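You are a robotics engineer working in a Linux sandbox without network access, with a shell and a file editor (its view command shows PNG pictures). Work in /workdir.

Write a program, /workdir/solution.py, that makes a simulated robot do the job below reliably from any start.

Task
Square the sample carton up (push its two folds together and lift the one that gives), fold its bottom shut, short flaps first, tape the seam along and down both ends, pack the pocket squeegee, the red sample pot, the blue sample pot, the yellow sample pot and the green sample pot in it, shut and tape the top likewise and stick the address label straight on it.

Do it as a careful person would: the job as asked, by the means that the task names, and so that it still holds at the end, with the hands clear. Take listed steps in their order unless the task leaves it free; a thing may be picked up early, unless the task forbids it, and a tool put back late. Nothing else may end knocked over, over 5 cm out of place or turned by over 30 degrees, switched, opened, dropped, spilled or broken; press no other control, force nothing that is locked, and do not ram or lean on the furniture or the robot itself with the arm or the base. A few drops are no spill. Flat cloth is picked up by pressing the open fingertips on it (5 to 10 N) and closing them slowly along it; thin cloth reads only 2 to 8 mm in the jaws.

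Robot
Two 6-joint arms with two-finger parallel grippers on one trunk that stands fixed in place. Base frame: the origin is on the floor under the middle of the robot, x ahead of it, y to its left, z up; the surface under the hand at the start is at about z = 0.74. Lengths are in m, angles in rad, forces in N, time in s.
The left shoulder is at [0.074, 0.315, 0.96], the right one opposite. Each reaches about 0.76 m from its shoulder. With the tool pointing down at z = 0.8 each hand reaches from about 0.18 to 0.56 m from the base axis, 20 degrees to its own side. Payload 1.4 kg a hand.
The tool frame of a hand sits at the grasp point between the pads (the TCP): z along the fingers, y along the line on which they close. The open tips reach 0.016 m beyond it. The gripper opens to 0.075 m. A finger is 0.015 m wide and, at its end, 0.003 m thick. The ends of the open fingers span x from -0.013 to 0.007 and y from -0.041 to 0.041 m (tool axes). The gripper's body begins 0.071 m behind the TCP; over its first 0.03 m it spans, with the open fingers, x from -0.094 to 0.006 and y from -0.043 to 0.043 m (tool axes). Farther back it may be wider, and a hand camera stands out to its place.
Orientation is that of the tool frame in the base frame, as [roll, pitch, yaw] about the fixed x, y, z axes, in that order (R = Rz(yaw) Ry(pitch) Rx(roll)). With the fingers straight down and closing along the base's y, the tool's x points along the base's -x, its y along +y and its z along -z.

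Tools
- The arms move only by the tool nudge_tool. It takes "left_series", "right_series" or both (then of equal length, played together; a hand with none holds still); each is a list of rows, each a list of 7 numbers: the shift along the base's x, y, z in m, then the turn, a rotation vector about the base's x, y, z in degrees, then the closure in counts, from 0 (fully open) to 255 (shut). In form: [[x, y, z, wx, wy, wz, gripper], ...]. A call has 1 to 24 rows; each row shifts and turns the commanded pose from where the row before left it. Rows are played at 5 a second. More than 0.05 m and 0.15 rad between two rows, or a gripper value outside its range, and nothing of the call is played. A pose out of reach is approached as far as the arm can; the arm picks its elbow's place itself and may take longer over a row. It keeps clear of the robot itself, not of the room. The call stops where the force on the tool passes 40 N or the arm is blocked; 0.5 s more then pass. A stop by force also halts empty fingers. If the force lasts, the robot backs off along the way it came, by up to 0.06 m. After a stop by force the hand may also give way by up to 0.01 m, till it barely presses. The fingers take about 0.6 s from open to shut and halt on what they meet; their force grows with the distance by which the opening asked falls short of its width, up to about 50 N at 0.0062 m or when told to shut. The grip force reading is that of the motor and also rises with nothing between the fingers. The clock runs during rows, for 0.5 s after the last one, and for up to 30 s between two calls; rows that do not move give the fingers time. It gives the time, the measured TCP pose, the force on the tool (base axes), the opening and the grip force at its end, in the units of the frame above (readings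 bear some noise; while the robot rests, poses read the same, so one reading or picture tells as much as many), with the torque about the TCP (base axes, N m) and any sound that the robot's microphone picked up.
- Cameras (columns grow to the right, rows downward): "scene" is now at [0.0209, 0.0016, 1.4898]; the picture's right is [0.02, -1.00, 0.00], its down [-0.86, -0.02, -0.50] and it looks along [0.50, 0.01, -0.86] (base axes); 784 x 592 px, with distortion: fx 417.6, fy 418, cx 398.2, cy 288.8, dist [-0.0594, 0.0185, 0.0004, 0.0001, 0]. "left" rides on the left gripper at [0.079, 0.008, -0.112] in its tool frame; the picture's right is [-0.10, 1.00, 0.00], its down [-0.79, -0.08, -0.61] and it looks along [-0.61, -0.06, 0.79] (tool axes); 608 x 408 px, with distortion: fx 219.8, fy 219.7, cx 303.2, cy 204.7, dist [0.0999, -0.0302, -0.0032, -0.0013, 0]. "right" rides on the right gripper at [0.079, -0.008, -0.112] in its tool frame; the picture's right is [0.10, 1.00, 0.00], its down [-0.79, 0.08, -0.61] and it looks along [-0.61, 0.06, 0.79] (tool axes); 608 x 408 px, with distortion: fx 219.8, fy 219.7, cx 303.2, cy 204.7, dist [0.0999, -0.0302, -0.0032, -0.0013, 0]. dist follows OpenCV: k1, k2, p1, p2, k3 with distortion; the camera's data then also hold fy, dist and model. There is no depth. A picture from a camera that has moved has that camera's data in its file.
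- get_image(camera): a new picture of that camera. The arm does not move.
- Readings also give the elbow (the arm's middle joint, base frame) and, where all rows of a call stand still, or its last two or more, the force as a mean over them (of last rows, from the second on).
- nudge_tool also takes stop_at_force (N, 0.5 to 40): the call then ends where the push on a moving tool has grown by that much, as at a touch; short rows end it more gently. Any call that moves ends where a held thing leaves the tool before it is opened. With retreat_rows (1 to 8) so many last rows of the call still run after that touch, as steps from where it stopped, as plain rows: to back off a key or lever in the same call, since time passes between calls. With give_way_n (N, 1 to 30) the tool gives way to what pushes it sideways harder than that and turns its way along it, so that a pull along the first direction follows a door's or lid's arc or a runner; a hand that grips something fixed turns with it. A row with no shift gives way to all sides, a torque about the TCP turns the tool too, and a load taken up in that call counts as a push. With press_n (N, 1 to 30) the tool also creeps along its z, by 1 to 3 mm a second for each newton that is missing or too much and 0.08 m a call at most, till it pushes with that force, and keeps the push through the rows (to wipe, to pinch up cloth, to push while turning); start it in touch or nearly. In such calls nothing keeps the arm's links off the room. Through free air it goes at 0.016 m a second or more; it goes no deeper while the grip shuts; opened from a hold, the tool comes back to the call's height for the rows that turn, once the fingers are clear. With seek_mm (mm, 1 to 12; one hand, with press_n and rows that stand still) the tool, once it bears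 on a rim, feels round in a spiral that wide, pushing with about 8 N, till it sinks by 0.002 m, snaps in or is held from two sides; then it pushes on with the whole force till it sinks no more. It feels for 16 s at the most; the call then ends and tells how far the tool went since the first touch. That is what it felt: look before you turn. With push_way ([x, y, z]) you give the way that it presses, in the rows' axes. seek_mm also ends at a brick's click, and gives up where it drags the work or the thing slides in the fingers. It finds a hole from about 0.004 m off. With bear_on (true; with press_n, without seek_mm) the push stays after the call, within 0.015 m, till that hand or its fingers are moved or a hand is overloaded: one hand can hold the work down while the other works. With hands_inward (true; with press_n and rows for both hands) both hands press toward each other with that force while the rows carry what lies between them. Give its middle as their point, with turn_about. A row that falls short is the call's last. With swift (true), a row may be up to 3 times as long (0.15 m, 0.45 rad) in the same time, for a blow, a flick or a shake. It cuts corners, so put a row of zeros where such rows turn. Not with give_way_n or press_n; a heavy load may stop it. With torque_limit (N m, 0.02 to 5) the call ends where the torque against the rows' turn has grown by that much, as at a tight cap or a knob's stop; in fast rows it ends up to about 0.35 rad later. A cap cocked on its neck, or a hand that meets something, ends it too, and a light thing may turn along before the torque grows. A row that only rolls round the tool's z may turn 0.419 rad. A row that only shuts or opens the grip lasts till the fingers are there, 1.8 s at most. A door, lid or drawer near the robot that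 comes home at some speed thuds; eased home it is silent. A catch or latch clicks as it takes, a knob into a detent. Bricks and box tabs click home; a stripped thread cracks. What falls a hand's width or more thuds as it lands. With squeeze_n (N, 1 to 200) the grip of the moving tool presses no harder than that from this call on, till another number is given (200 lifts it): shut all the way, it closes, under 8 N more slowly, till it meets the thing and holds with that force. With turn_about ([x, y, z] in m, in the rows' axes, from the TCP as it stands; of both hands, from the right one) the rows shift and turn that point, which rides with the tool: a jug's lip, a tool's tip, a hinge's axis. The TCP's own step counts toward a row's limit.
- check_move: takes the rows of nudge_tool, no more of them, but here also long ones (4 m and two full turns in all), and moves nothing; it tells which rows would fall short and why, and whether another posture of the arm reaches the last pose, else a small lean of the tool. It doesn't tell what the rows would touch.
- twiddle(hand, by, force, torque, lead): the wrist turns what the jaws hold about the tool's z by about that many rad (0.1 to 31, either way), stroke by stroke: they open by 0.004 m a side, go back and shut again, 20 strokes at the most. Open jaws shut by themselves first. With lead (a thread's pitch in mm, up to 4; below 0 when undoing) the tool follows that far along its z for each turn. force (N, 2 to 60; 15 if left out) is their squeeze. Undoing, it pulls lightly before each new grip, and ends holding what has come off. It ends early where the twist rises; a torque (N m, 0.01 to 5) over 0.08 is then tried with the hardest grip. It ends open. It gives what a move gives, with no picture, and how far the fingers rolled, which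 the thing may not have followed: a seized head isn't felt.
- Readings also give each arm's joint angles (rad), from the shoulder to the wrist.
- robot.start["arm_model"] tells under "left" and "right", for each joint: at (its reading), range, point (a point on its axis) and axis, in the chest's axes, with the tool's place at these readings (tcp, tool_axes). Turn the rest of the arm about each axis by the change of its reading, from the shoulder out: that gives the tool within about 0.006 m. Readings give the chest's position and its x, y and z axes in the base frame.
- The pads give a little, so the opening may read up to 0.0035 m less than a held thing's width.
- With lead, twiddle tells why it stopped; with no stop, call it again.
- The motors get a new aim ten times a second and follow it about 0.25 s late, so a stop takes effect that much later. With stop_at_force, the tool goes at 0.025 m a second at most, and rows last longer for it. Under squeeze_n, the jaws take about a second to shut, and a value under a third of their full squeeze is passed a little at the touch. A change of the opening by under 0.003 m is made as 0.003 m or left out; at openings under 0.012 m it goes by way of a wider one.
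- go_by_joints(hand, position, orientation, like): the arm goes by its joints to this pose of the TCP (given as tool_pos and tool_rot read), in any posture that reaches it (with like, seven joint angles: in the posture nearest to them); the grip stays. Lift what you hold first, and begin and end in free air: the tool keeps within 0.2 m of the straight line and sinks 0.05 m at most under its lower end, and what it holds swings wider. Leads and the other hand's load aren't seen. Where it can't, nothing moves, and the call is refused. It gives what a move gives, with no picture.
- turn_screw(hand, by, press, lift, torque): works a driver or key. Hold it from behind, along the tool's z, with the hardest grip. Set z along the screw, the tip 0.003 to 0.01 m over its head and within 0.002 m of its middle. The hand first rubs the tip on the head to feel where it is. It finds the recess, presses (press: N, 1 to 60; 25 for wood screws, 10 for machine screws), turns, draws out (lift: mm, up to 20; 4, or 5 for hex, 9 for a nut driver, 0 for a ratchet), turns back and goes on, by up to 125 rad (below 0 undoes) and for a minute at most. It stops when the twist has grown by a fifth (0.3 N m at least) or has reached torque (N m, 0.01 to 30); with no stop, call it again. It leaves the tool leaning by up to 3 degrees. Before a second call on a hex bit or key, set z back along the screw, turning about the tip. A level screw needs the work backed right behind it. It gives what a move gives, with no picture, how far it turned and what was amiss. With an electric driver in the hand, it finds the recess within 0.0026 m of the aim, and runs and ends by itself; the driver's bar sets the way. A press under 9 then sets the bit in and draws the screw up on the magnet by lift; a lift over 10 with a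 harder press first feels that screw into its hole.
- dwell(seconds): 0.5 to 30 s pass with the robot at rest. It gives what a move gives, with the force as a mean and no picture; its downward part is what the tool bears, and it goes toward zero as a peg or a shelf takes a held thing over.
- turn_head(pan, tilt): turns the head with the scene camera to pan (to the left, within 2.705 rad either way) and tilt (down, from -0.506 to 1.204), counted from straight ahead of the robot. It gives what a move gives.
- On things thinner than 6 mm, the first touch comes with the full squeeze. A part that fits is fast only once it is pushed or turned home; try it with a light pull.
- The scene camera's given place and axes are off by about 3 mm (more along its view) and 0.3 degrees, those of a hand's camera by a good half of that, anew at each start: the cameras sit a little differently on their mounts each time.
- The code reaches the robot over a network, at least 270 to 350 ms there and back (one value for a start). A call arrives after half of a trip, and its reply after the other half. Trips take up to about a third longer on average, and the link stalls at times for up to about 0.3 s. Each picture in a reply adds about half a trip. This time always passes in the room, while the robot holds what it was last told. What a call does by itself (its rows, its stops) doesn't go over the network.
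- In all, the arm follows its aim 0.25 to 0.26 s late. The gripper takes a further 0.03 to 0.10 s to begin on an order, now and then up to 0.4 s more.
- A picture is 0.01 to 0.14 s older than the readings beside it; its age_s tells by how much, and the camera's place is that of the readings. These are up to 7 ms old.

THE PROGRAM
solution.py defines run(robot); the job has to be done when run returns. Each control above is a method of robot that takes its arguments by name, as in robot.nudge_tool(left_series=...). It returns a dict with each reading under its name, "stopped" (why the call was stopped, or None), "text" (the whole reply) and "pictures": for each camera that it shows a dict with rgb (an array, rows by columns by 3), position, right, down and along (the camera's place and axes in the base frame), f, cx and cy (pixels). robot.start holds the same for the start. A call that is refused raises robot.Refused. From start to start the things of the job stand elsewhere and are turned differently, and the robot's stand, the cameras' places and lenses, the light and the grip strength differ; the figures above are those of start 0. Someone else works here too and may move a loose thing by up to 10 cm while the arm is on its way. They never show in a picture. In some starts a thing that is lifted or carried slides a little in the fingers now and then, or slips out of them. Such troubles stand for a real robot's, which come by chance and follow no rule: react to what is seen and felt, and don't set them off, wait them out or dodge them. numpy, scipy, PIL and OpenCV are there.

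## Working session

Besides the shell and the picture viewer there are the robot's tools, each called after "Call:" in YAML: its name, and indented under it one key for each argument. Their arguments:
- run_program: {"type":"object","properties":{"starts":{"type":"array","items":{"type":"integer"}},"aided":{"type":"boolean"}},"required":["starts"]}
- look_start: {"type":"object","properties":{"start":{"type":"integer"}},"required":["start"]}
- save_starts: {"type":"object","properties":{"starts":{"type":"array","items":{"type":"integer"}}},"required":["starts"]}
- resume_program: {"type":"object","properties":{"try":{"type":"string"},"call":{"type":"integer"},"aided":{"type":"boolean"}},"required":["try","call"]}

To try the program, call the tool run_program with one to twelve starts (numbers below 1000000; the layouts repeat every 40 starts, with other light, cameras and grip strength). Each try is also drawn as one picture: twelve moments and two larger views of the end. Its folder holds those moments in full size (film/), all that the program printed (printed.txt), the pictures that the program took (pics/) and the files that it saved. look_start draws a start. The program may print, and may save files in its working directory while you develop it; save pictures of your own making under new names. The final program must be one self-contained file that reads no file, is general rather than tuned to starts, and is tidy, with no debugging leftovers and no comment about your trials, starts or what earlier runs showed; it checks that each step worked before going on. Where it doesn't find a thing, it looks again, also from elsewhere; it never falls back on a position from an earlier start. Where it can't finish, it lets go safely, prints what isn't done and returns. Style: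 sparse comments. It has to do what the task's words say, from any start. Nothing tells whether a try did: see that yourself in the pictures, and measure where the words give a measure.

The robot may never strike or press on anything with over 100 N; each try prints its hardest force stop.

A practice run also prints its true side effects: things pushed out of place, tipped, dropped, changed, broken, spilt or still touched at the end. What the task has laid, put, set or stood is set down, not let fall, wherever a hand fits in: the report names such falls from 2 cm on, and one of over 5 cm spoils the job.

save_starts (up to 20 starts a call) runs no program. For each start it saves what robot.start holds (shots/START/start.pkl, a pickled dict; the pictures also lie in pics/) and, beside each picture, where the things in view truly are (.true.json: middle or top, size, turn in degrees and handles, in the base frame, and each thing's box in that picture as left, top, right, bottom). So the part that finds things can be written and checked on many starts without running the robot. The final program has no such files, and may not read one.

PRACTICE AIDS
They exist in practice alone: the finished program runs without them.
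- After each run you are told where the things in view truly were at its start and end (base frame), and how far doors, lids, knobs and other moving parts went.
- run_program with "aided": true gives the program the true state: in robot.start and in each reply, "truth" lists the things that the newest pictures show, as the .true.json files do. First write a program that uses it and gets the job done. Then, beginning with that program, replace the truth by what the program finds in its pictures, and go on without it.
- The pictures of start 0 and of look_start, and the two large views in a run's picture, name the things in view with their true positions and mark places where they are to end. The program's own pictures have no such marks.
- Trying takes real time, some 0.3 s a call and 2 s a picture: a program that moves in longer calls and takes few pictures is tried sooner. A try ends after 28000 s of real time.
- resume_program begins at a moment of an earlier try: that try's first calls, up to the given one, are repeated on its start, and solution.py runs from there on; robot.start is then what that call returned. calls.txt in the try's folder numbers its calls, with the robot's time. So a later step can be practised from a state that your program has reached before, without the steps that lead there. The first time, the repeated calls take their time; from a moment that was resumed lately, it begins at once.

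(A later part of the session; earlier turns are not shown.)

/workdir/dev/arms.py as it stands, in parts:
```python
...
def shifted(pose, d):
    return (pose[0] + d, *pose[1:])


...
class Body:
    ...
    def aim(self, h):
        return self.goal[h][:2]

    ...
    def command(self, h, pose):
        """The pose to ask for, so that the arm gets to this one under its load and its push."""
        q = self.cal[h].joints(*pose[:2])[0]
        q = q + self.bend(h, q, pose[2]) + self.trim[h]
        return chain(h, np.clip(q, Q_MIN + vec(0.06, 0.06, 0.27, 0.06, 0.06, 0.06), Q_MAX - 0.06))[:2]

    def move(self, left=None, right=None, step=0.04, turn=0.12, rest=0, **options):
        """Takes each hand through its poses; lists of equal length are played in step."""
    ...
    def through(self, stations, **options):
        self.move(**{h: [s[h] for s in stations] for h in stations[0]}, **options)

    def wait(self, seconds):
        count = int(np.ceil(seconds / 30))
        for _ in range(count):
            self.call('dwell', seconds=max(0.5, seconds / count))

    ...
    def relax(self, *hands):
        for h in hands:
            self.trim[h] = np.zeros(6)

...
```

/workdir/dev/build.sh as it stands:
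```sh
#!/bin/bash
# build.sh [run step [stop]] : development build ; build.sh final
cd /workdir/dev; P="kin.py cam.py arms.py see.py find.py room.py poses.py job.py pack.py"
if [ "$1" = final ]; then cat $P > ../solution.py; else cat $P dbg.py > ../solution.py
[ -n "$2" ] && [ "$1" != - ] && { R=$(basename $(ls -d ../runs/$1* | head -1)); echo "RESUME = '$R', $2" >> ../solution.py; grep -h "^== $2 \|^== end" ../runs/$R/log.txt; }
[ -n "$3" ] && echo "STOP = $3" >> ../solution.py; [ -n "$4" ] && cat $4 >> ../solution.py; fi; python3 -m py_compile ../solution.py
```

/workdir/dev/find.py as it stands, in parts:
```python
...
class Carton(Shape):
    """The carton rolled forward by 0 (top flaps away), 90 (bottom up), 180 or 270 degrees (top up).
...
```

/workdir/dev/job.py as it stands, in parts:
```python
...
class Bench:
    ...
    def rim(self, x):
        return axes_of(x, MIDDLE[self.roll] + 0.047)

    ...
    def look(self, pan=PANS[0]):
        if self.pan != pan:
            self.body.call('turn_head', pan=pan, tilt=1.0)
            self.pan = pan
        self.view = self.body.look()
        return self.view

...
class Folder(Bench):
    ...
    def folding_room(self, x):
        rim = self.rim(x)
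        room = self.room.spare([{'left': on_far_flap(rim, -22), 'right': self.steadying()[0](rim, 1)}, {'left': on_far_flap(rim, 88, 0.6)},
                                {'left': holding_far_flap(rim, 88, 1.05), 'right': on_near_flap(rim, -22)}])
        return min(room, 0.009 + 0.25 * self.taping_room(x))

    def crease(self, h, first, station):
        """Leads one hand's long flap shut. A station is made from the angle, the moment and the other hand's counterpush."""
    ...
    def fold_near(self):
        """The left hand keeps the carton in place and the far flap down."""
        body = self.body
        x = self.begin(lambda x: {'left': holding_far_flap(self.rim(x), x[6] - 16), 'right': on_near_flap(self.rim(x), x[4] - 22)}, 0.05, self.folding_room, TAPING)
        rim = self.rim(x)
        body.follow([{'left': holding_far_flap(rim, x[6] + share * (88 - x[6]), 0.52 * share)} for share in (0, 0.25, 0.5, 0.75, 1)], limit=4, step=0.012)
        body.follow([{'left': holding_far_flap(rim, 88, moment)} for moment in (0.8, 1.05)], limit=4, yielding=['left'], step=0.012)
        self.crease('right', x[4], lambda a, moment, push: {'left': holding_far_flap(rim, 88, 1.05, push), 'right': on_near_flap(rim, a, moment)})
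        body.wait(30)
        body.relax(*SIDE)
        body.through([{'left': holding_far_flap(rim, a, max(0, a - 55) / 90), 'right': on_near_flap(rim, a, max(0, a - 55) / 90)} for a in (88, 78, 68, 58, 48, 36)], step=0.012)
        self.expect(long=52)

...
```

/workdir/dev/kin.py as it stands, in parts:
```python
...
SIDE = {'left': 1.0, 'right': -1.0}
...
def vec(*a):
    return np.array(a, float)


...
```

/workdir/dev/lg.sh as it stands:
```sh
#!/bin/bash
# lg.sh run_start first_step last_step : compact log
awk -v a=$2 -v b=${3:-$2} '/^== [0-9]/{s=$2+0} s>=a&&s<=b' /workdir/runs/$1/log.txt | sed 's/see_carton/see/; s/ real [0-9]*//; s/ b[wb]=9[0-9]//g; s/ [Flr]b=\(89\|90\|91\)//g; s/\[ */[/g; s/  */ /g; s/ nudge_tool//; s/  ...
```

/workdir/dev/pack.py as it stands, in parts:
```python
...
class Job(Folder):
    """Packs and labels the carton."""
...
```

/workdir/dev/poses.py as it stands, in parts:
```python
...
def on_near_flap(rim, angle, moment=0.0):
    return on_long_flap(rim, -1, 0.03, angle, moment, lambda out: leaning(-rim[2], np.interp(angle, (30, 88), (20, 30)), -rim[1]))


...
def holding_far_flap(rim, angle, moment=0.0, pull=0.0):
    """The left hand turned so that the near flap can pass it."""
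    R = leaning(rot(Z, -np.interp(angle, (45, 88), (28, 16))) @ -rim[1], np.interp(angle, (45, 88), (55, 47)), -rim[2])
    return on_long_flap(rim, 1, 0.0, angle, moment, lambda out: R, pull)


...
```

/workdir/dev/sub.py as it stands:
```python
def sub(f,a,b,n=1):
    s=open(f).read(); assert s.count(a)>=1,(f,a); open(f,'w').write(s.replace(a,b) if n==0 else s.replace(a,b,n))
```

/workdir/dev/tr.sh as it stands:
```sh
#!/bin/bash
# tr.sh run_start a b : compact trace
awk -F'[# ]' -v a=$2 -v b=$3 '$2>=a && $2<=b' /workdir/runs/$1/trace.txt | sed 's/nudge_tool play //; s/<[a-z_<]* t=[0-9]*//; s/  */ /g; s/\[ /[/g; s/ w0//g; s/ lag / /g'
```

View /workdir/runs/077_start67/film.png

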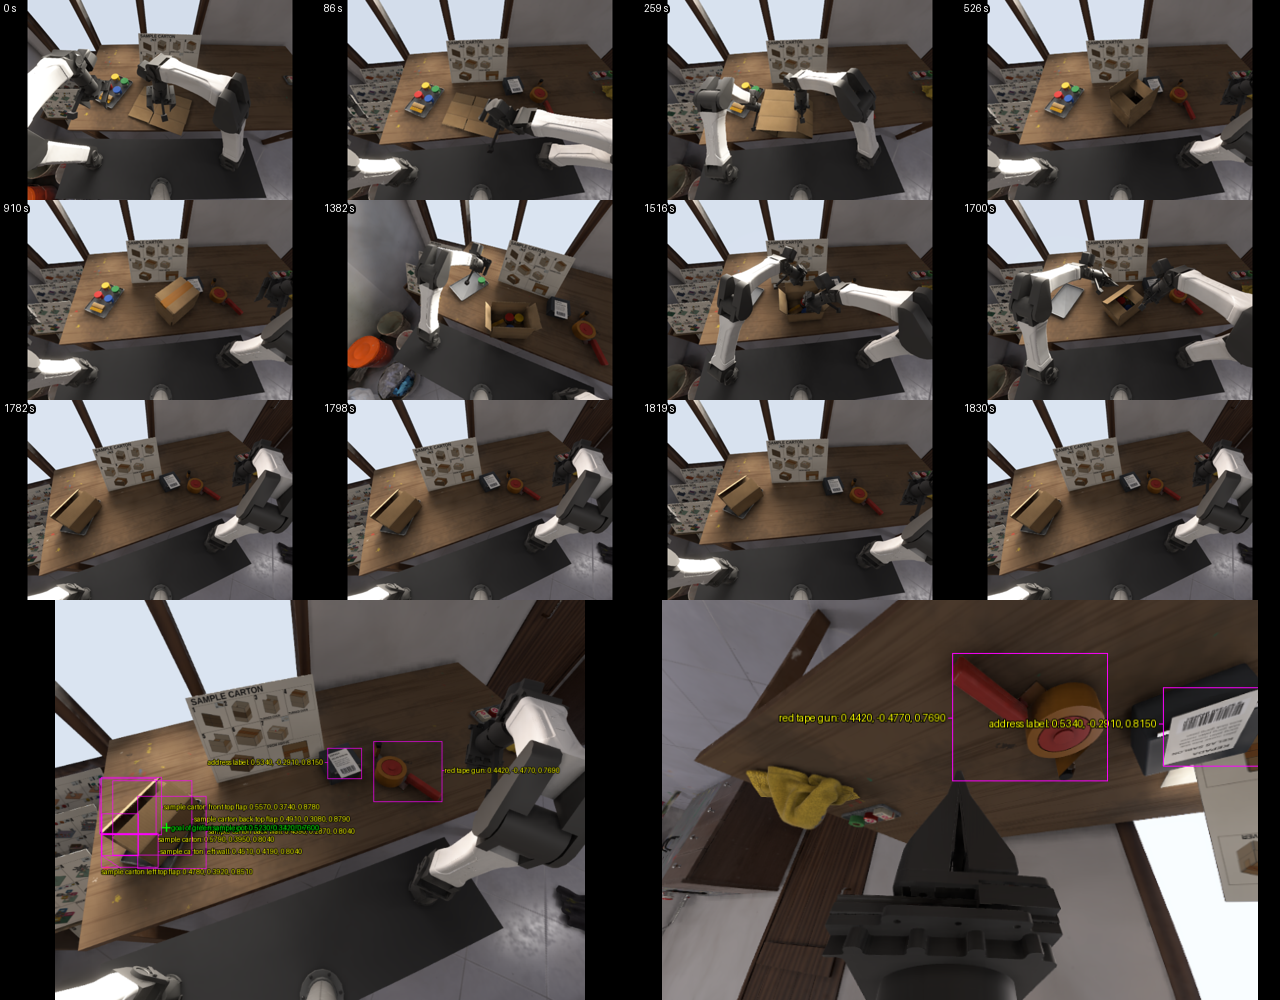

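```bash
cd /workdir/dev && set -f; ./tr.sh 077_start67 748 773 | cut -c1-130 | sed -n '1,8p;18,30p'; echo; n=$(grep -n "dwell wait fold_near" ../runs/076_start75/trace.txt | tail -1 | sed 's/.*#\([0-9]*\) .*/\1/'); ./tr.sh 076_start75 $((n-1)) $((n+3)) | cut -c1-130; set +f; for f in ../runs/07[4-7]*/trace.txt; do grep -A2 "dwell wait fold_near" $f | grep " rise" | sed 's/.*| l [^l]*lag/ /; s/w0.*| r [^l]*lag/|/; s/  */ /g; s/F [^]]*]//g; s/ w0//' | tr '\n' ';'; echo " $(basename $(dirname $f))"; done
```

```text
#748 descend | l [452 -21 904] [2 0 1] 0d F [1 1 1] | r [335 -149 906] [-1 0 -1] 0d F [-1 -1 1] 
#749 descend | l [448 -21 901] [-1 1 -3] 1d F [-7 2 0] | r [335 -149 906] [-1 0 -1] 0d F [0 1 1] 
#750 fold_near | l [439 -29 892] [0 0 -2] 1d F [6 -1 -1] | r [335 -149 906] [-1 0 -1] 0d F [1 -1 0] 
#751 fold_near | l [431 -33 881] [-3 0 -6] 1d F [9 -2 0] | r [335 -149 906] [-1 0 -1] 0d F [-1 -2 1] 
#752 fold_near | l [426 -33 869] [-4 3 -9] 2d F [-3 2 2] | r [335 -149 906] [-1 0 -1] 0d F [0 0 0] 
#753 fold_near | l [425 -34 863] [-2 4 -7] 2d F [2 0 5] | r [335 -149 906] [-1 0 -1] 0d F [0 0 0] 
#754 fold_near | l [424 -35 857] [-1 5 -4] 1d F [0 2 8] | r [335 -149 906] [-1 0 -1] 0d F [-1 -1 1] 
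#755 fold_near | l [424 -34 856] [-2 5 -5] 1d F [3 1 10] | r [335 -149 906] [-1 0 -1] 0d F [1 -1 0] 
#765 crease | l [422 -34 853] [-4 6 -8] 2d F [1 7 19] | r [399 -106 893] [-2 -1 -2] 1d F [-3 -2 5] 
#766 crease | l [422 -34 853] [-3 6 -8] 1d F [1 7 18] | r [403 -103 884] [-2 -1 -3] 1d F [1 -2 6] 
#767 crease | l [422 -34 853] [-3 6 -8] 2d F [-3 6 18] | r [405 -102 878] [-3 -2 -1] 1d F [-2 -1 6] 
#768 crease | l [423 -34 853] [-2 6 -8] 2d F [2 6 19] | r [407 -100 866] [-2 -1 -4] 1d F [0 -1 7] 
#769 crease | l [423 -34 853] [-2 6 -8] 2d F [-2 6 18] | r [407 -100 861] [-3 -2 -2] 1d F [-1 0 5] 
#770 dwell wait fold_near | l [423 -34 853] [-2 6 -8] 2d F [-2 3 17] | r [407 -100 861] [-3 -2 -2] 1d F [0 0 5] 
#771 fold_near | l [440 -20 886] [-9 3 -16] 4d F [-4 0 -3] | r [389 -111 907] [-1 1 -1] 0d F [2 1 -1] 
#772 rise | l [445 -17 940] [-4 5 -23] 5d F [-6 0 -4] | r [387 -111 965] [-3 1 -4] 0d F [0 -1 -2] 
#773 park 

#785 crease | l [431 -7 853] [-8 -2 -8] 2d F [-4 2 17] | r [427 -64 864] [0 1 0] 0d F [-1 -1 5] 
#786 dwell wait fold_near | l [431 -8 853] [-8 -3 -8] 2d F [-1 2 17] | r [427 -64 864] [0 1 1] 0d F [-1 -2 5] 
#787 fold_near | l [461 12 906] [-1 -2 3] 1d F [-3 1 0] | r [407 -79 904] [-1 0 -4] 1d F [-1 -1 -1] 
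#788 rise | l [462 11 960] [0 -2 -3] 1d F [-4 0 -1] | r [406 -78 964] [-2 2 -4] 1d F [-1 -2 -2] 
#789 park 
 074_start46
 075_start62
 [-2 0 -1] 0d  | [-2 2 1] 1d  ; 076_start64
 [ 1 -1 -4] 1d  | [-2 2 3] 0d  ; [ 0 -2 -4] 1d  | [-4 1 -2] 0d  ; 076_start66
 [ 0 2 -5] 1d  | [-1 -1 1] 0d  ; 076_start67
 [ 1 0 -2] 1d  | [ 1 -2 0] 1d  ; [ 0 -1 -3] 0d  | [ 1 1 -5] 0d  ; 076_start68
 [-2 0 -7] 1d  | [-2 3 -1] 0d  ; [-3 -2 -7] 1d  | [-1 1 -3] 1d  ; 076_start69
 [ 0 4 -9] 1d  | [ 0 -1 1] 0d  ; [ 0 0 -11] 1d  | [ 2 2 -5] 1d  ; 076_start70
 [-1 -1 -8] 1d  | [-1 2 1] 0d  ; [-3 -2 -4] 1d  | [ 1 0 -2] 1d  ; 076_start71
 [ 1 -2 -9] 1d  | [-1 3 -1] 0d  ; [ 3 -1 -5] 1d  | [1 1 1] 0d  ; 076_start72
 [ 2 -2 -3] 0d  | [ 0 -2 -1] 1d  ; [ 1 0 -2] 0d  | [-4 1 -4] 1d  ; 076_start74
 [ 1 1 -5] 0d  | [-3 0 1] 1d  ; [ 0 -2 -3] 1d  | [-2 2 -4] 1d  ; 076_start75
 [ 1 -4 -7] 1d  | [-3 -2 0] 0d  ; [-1 -1 -8] 1d  | [ 0 -2 -1] 1d  ; 076_start76
 076_start77
 [ -4 5 -23] 5d  | [-3 1 -4] 0d  ; 077_start67
```

```bash
cd /workdir && cat > solution.py <<'E'
import numpy as np, cv2
def run(robot):
    ims=[]
    for c in ('left','right','scene'):
        r=robot.get_image(camera=c); im=r['pictures'][c]['rgb'][...,::-1]
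        ims.append(cv2.resize(im[150:354,220:524],(608,408),interpolation=cv2.INTER_CUBIC) if c=='scene' else im[::-1,::-1])
        for t in r['truth']:
            if 'top flap' in t['name'] or 'inside' in t['name']: print(t['name'],t.get('centre'),t.get('now'),t.get('tilt'),t.get('yaw'))
    cv2.imwrite('three.png',np.hstack(ims))
E
```

```text
(no output)
```

Call:
resume_program:
  try: "077_start67"
  call: 771
  aided: true

```text
start 67: the program ran to its end; ended at 1766 s after 3 calls; force stops 0; side effects: parcel front top is still touched; picture: runs/078_start67/film.png
truly, at the start (base frame, m): pocket squeegee middle [0.46, 0.378, 0.755], turned -115.0 degrees; sample carton inside top [0.372, 0.087, 0.818], turned -111.0 degrees; red sample pot middle [0.55, 0.379, 0.765], turned -130.0 degrees; blue sample pot middle [0.51, 0.303, 0.765], turned -121.0 degrees; yellow sample pot middle [0.625, 0.34, 0.765], turned -112.0 degrees; green sample pot middle [0.585, 0.264, 0.765], turned -103.0 degrees; address label middle [0.534, -0.291, 0.815], turned -86.0 degrees; sample carton back bottom flap middle [0.276, -0.036, 0.751], turned to 0.0 degrees (shut 90.0, open 0.0); sample carton back wall middle [0.359, -0.068, 0.751], turned to 178.0 degrees (shut 90.0, open 0.0); sample carton front bottom flap middle [0.331, 0.103, 0.742], turned to 0.0 degrees (shut 90.0, open 0.0); sample carton left bottom flap middle [0.345, 0.13, 0.748], turned to 0.0 degrees (shut 90.0, open 0.0); sample carton left wall middle [0.424, 0.099, 0.748], turned to 2.0 degrees (shut 90.0, open 0.0); sample carton back top flap middle [0.442, -0.101, 0.751], turned to 0.0 degrees (shut 90.0, open 0.0); sample carton front top flap middle [0.496, 0.039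, 0.742], turned to 0.0 degrees (shut 90.0, open 0.0); sample carton left top flap middle [0.504, 0.069, 0.748], turned to 0.0 degrees (shut 90.0, open 0.0); goods tray middle [0.53, 0.341, 0.746], turned -118.0 degrees
truly, at the end (base frame, m): sample carton middle [0.495, -0.01, 0.807], turned -61.0 degrees; red sample pot middle [0.472, -0.04, 0.778], turned -98.0 degrees; blue sample pot middle [0.404, -0.073, 0.77], turned 165.0 degrees; yellow sample pot middle [0.507, -0.089, 0.78], turned -166.0 degrees; green sample pot middle [0.448, -0.129, 0.773], turned -162.0 degrees; address label middle [0.534, -0.291, 0.815], turned -86.0 degrees; sample carton front top flap middle [0.458, -0.03, 0.867], turned to 70.2 degrees (shut 90.0, open 0.0); sample carton back top flap middle [0.383, -0.076, 0.869], turned to 52.3 degrees (shut 90.0, open 0.0); sample carton left top flap middle [0.393, 0.01, 0.845], turned to 91.4 degrees (shut 90.0, open 0.0); sample carton right top flap middle [0.457, -0.111, 0.847], turned to 88.2 degrees (shut 90.0, open 0.0); sample carton back wall middle [0.363, -0.086, 0.792], turned to 91.5 degrees (shut 90.0, open 0.0); sample carton left wall middle [0.378, 0.046, 0.8], turned to 88.5 degrees (shut 90.0, open 0.0); sample carton front bottom flap middle [0.466, -0.026, 0.753], turned to 90.0 degrees (shut 90.0, open 0.0); sample carton right wall middle [0.48, -0.142, 0.8], turned to 88.5 degrees (shut 90.0, open 0.0); sample carton right bottom flap middle [0.465, -0.107, 0.753], turned to 89.7 degrees (shut 90.0, open 0.0); label feeder middle [0.56, -0.289, 0.777], turned -86.0 degrees
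truly, parts that move: sample carton back bottom flap turns from 90 (shut) to 0 (open) degrees: 0 at the start, 0 to 0 on the way, 0 at the end; sample carton back wall turns from 90 (shut) to 0 (open) degrees: 178 at the start, 91.5 to 178 on the way, 91.5 at the end; sample carton front bottom flap turns from 90 (shut) to 0 (open) degrees: 0 at the start, 0 to 90 on the way, 90 at the end; sample carton left bottom flap turns from 90 (shut) to 0 (open) degrees: 0 at the start, 0 to 89.7 on the way, 89.7 at the end; sample carton left wall turns from 90 (shut) to 0 (open) degrees: 2 at the start, 2 to 88.5 on the way, 88.5 at the end; sample carton back top flap turns from 90 (shut) to 0 (open) degrees: 0 at the start, -22.7 to 88.4 on the way, 52.3 at the end; sample carton front top flap turns from 90 (shut) to 0 (open) degrees: 0 at the start, -16.8 to 90.4 on the way, 70.2 at the end; sample carton left top flap turns from 90 (shut) to 0 (open) degrees: 0 at the start, -25.7 to 150.6 on the way, 91.4 at the end
sample carton inside None None None -61.0
sample carton front top flap [0.458, -0.03, 0.867] 70.2 None None
sample carton back top flap [0.383, -0.076, 0.869] 52.3 None None
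sample carton left top flap [0.393, 0.01, 0.845] 91.4 None None
sample carton right top flap [0.457, -0.111, 0.847] 88.2 None None
sample carton inside None None None -61.0
sample carton front top flap [0.458, -0.03, 0.867] 70.2 None None
sample carton back top flap [0.383, -0.076, 0.869] 52.3 None None
sample carton left top flap [0.393, 0.01, 0.845] 91.4 None None
sample carton right top flap [0.457, -0.111, 0.847] 88.2 None None
sample carton front top flap [0.458, -0.03, 0.867] 70.2 None None
sample carton back top flap [0.383, -0.076, 0.869] 52.3 None None
sample carton left top flap [0.393, 0.01, 0.845] 91.4 None None
sample carton right top flap [0.457, -0.111, 0.847] 88.2 None None
```

View /workdir/runs/078_start67/three.png

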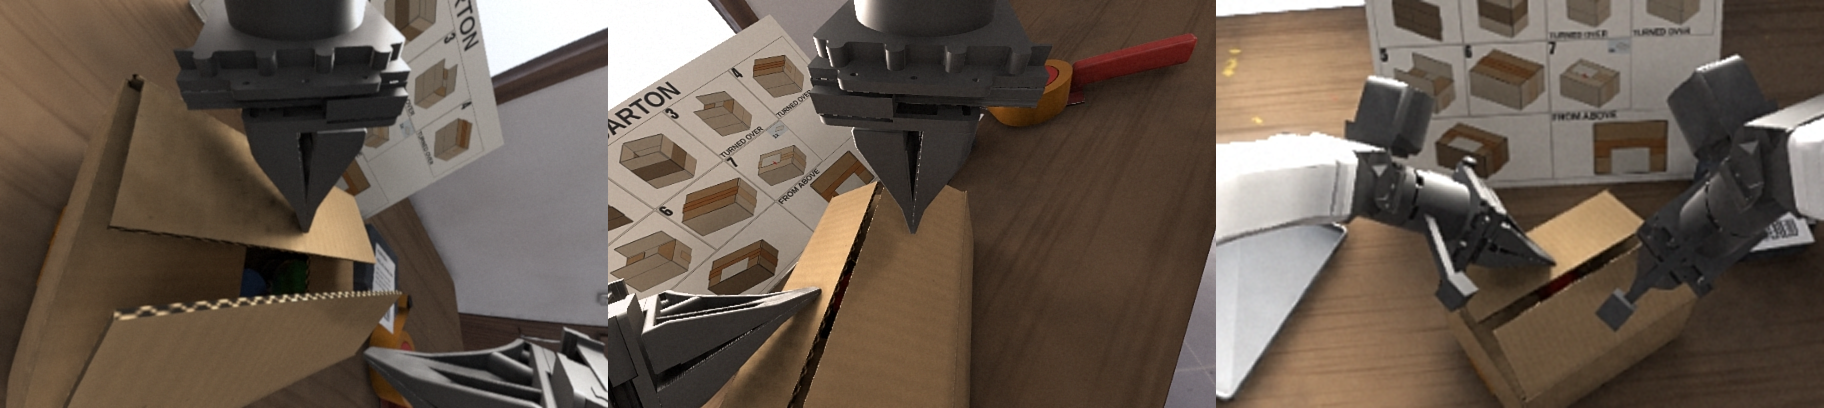

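```bash
cd /workdir/dev && cat > e2.py <<'E'
def _steps(job):
    def go():
        b=job.body
        job.things['carton']=Carton(270),vec(.416,-.061,-55.3,89.4,-11,88,51,88); rim=job.rim(job.carton)
        b.grip={'left':255.,'right':255.}
        b.goal={'left':holding_far_flap(rim,88,1.05),'right':on_near_flap(rim,88,.46)}; b.relax(*SIDE)
        b.sent={h:b.command(h,b.goal[h]) for h in SIDE}
        b.move(left=[holding_far_flap(rim, a, max(0, a - 55) / 90) for a in (88, 78, 68, 58, 48, 36)],right=on_near_flap(rim,88,.6),step=.012); job.look()
        for k in range(5):
            b.move(left=shifted(b.aim('left'),.02*Z),step=.012); job.look()
    return [('x',go)]*20
Job.steps=_steps
Job.see_carton=lambda job,**k:None
E
./build.sh 076_start67 13 14 e2.py
```

```text
== 13 fold the short top flaps call 653 t=1456 real 1772
```

Call:
resume_program:
  try: "077_start67"
  call: 770
  aided: true

```text
start 67: the program ran to its end; ended at 1775 s after 12 calls; force stops 0; side effects: parcel back top is still touched; picture: runs/079_start67/film.png
truly, at the start (base frame, m): pocket squeegee middle [0.46, 0.378, 0.755], turned -115.0 degrees; sample carton inside top [0.372, 0.087, 0.818], turned -111.0 degrees; red sample pot middle [0.55, 0.379, 0.765], turned -130.0 degrees; blue sample pot middle [0.51, 0.303, 0.765], turned -121.0 degrees; yellow sample pot middle [0.625, 0.34, 0.765], turned -112.0 degrees; green sample pot middle [0.585, 0.264, 0.765], turned -103.0 degrees; address label middle [0.534, -0.291, 0.815], turned -86.0 degrees; sample carton back bottom flap middle [0.276, -0.036, 0.751], turned to 0.0 degrees (shut 90.0, open 0.0); sample carton back wall middle [0.359, -0.068, 0.751], turned to 178.0 degrees (shut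 90.0, open 0.0); sample carton front bottom flap middle [0.331, 0.103, 0.742], turned to 0.0 degrees (shut 90.0, open 0.0); sample carton left bottom flap middle [0.345, 0.13, 0.748], turned to 0.0 degrees (shut 90.0, open 0.0); sample carton left wall middle [0.424, 0.099, 0.748], turned to 2.0 degrees (shut 90.0, open 0.0); sample carton back top flap middle [0.442, -0.101, 0.751], turned to 0.0 degrees (shut 90.0, open 0.0); sample carton front top flap middle [0.496, 0.039, 0.742], turned to 0.0 degrees (shut 90.0, open 0.0); sample carton left top flap middle [0.504, 0.069, 0.748], turned to 0.0 degrees (shut 90.0, open 0.0); goods tray middle [0.53, 0.341, 0.746], turned -118.0 degrees
truly, at the end (base frame, m): sample carton middle [0.484, -0.021, 0.792], turned -57.0 degrees; red sample pot middle [0.46, -0.054, 0.767], turned -93.0 degrees; yellow sample pot middle [0.499, -0.1, 0.768], turned -162.0 degrees; address label middle [0.534, -0.291, 0.815], turned -86.0 degrees; sample carton back top flap middle [0.388, -0.087, 0.843], turned to 90.1 degrees (shut 90.0, open 0.0); sample carton right top flap middle [0.456, -0.123, 0.839], turned to 89.8 degrees (shut 90.0, open 0.0); sample carton front top flap middle [0.458, -0.038, 0.866], turned to 53.3 degrees (shut 90.0, open 0.0); sample carton back wall middle [0.356, -0.107, 0.792], turned to 91.4 degrees (shut 90.0, open 0.0); sample carton left top flap middle [0.383, -0.006, 0.838], turned to 91.5 degrees (shut 90.0, open 0.0); sample carton left wall middle [0.362, 0.025, 0.792], turned to 88.6 degrees (shut 90.0, open 0.0); label feeder middle [0.56, -0.289, 0.777], turned -86.0 degrees; leaflet middle [0.746, -0.056, 0.873], turned -92.0 degrees; red tape gun middle [0.442, -0.477, 0.769],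 turned 25.0 degrees
truly, parts that move: sample carton back bottom flap turns from 90 (shut) to 0 (open) degrees: 0 at the start, 0 to 0 on the way, 0 at the end; sample carton back wall turns from 90 (shut) to 0 (open) degrees: 178 at the start, 91.4 to 178 on the way, 91.4 at the end; sample carton front bottom flap turns from 90 (shut) to 0 (open) degrees: 0 at the start, 0 to 90 on the way, 90 at the end; sample carton left bottom flap turns from 90 (shut) to 0 (open) degrees: 0 at the start, 0 to 89.7 on the way, 89.7 at the end; sample carton left wall turns from 90 (shut) to 0 (open) degrees: 2 at the start, 2 to 88.6 on the way, 88.6 at the end; sample carton back top flap turns from 90 (shut) to 0 (open) degrees: 0 at the start, -22.7 to 90.1 on the way, 90.1 at the end; sample carton front top flap turns from 90 (shut) to 0 (open) degrees: 0 at the start, -16.8 to 90.4 on the way, 53.3 at the end; sample carton left top flap turns from 90 (shut) to 0 (open) degrees: 0 at the start, -25.7 to 150.6 on the way, 91.5 at the end
```

```bash
cd /workdir/dev && set -f; ./lg.sh 079_start67 13; ./tr.sh 079_start67 0 2000
```

```text
== 13 x call 653 t=1760
 #655 look [420 -64 792] -146.1 bt=90 Ft=54 lt=92 lw=89 rt=90
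 #657 look [420 -64 792] -146.1 bt=90 Ft=53 lt=92 lw=89 rt=90
 #659 look [420 -64 792] -146.1 bt=90 Ft=53 lt=92 lw=89 rt=90
 #661 look [420 -64 792] -146.1 bt=90 Ft=53 lt=92 lw=89 rt=90
 #663 look [420 -64 792] -146.1 bt=90 Ft=53 lt=92 lw=89 rt=90
 #665 look [420 -64 792] -146.1 bt=90 Ft=53 lt=92 lw=89 rt=90
== end call 665 t=1774
#654 attempt t=1765 | l [442 -33 883] [-6 -10 -20] 4d F [-2 0 -2] | r [408 -101 859] [-1 -3 -4] 1d F [0 0 4] 
#656 attempt t=1766 | l [456 -37 921] [8 -14 -2] 3d F [-3 0 -3] | r [408 -101 859] [-1 -3 -4] 1d F [-1 0 5] 
#658 attempt t=1768 | l [456 -37 941] [7 -14 -2] 3d F [-2 0 -1] | r [408 -101 859] [-1 -3 -4] 1d F [0 0 6] 
#660 attempt t=1770 | l [455 -36 962] [7 -13 -1] 3d F [-1 0 -4] | r [408 -101 859] [-1 -3 -4] 1d F [0 0 5] 
#662 attempt t=1772 | l [456 -35 982] [7 -13 -1] 3d F [0 -1 -2] | r [408 -101 859] [-1 -3 -4] 1d F [0 -1 4] 
#664 attempt t=1774 | l [457 -37 1002] [8 -14 -1] 3d F [0 0 -1] | r [408 -101 859] [-1 -3 -4] 1d F [1 0 5] 
```

```bash
cd /workdir/dev && cat > ed7.py <<'E'
from sub import sub
sub('job.py','''        self.crease('right', x[4], lambda a, moment, push: {'left': holding_far_flap(rim, 88, 1.05, push), 'right': on_near_flap(rim, a, moment)})
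        body.wait(30)
        body.relax(*SIDE)
        body.through([{'left': holding_far_flap(rim, a, max(0, a - 55) / 90), 'right': on_near_flap(rim, a, max(0, a - 55) / 90)} for a in (88, 78, 68, 58, 48, 36)], step=0.012)
''','''        self.crease('right', x[4], lambda a, moment, push: {'left': holding_far_flap(rim, 88, np.interp(a, (40, 85), (1.0, 0.6)), push),
                                                            'right': on_near_flap(rim, a, moment)})
        body.wait(30)
        # The left hand leaves first: its fingertip may have dug into the card.
        for h, on_flap in (('left', holding_far_flap), ('right', on_near_flap)):
            way = [on_flap(rim, a, max(0, a - 55) / 90) for a in (88, 78, 68, 58, 48, 36)]
            body.relax(h)
            body.move(**{h: way + [shifted(way[-1], 0.04 * Z)] * (h == 'left')}, step=0.012)
''')
sub('job.py',"for moment in (0.8, 1.05)]","for moment in (0.8, 1.0)]")
sub('job.py',"holding_far_flap(rim, 88, 1.05), 'right'","holding_far_flap(rim, 88, 1.0), 'right'")
E
python3 ed7.py; ./build.sh - 0 99; rm -rf ../runs/0[0-3]*/v ../runs/04[0-7]*/v ../runs/05*/v
```

```text
(no output)
```

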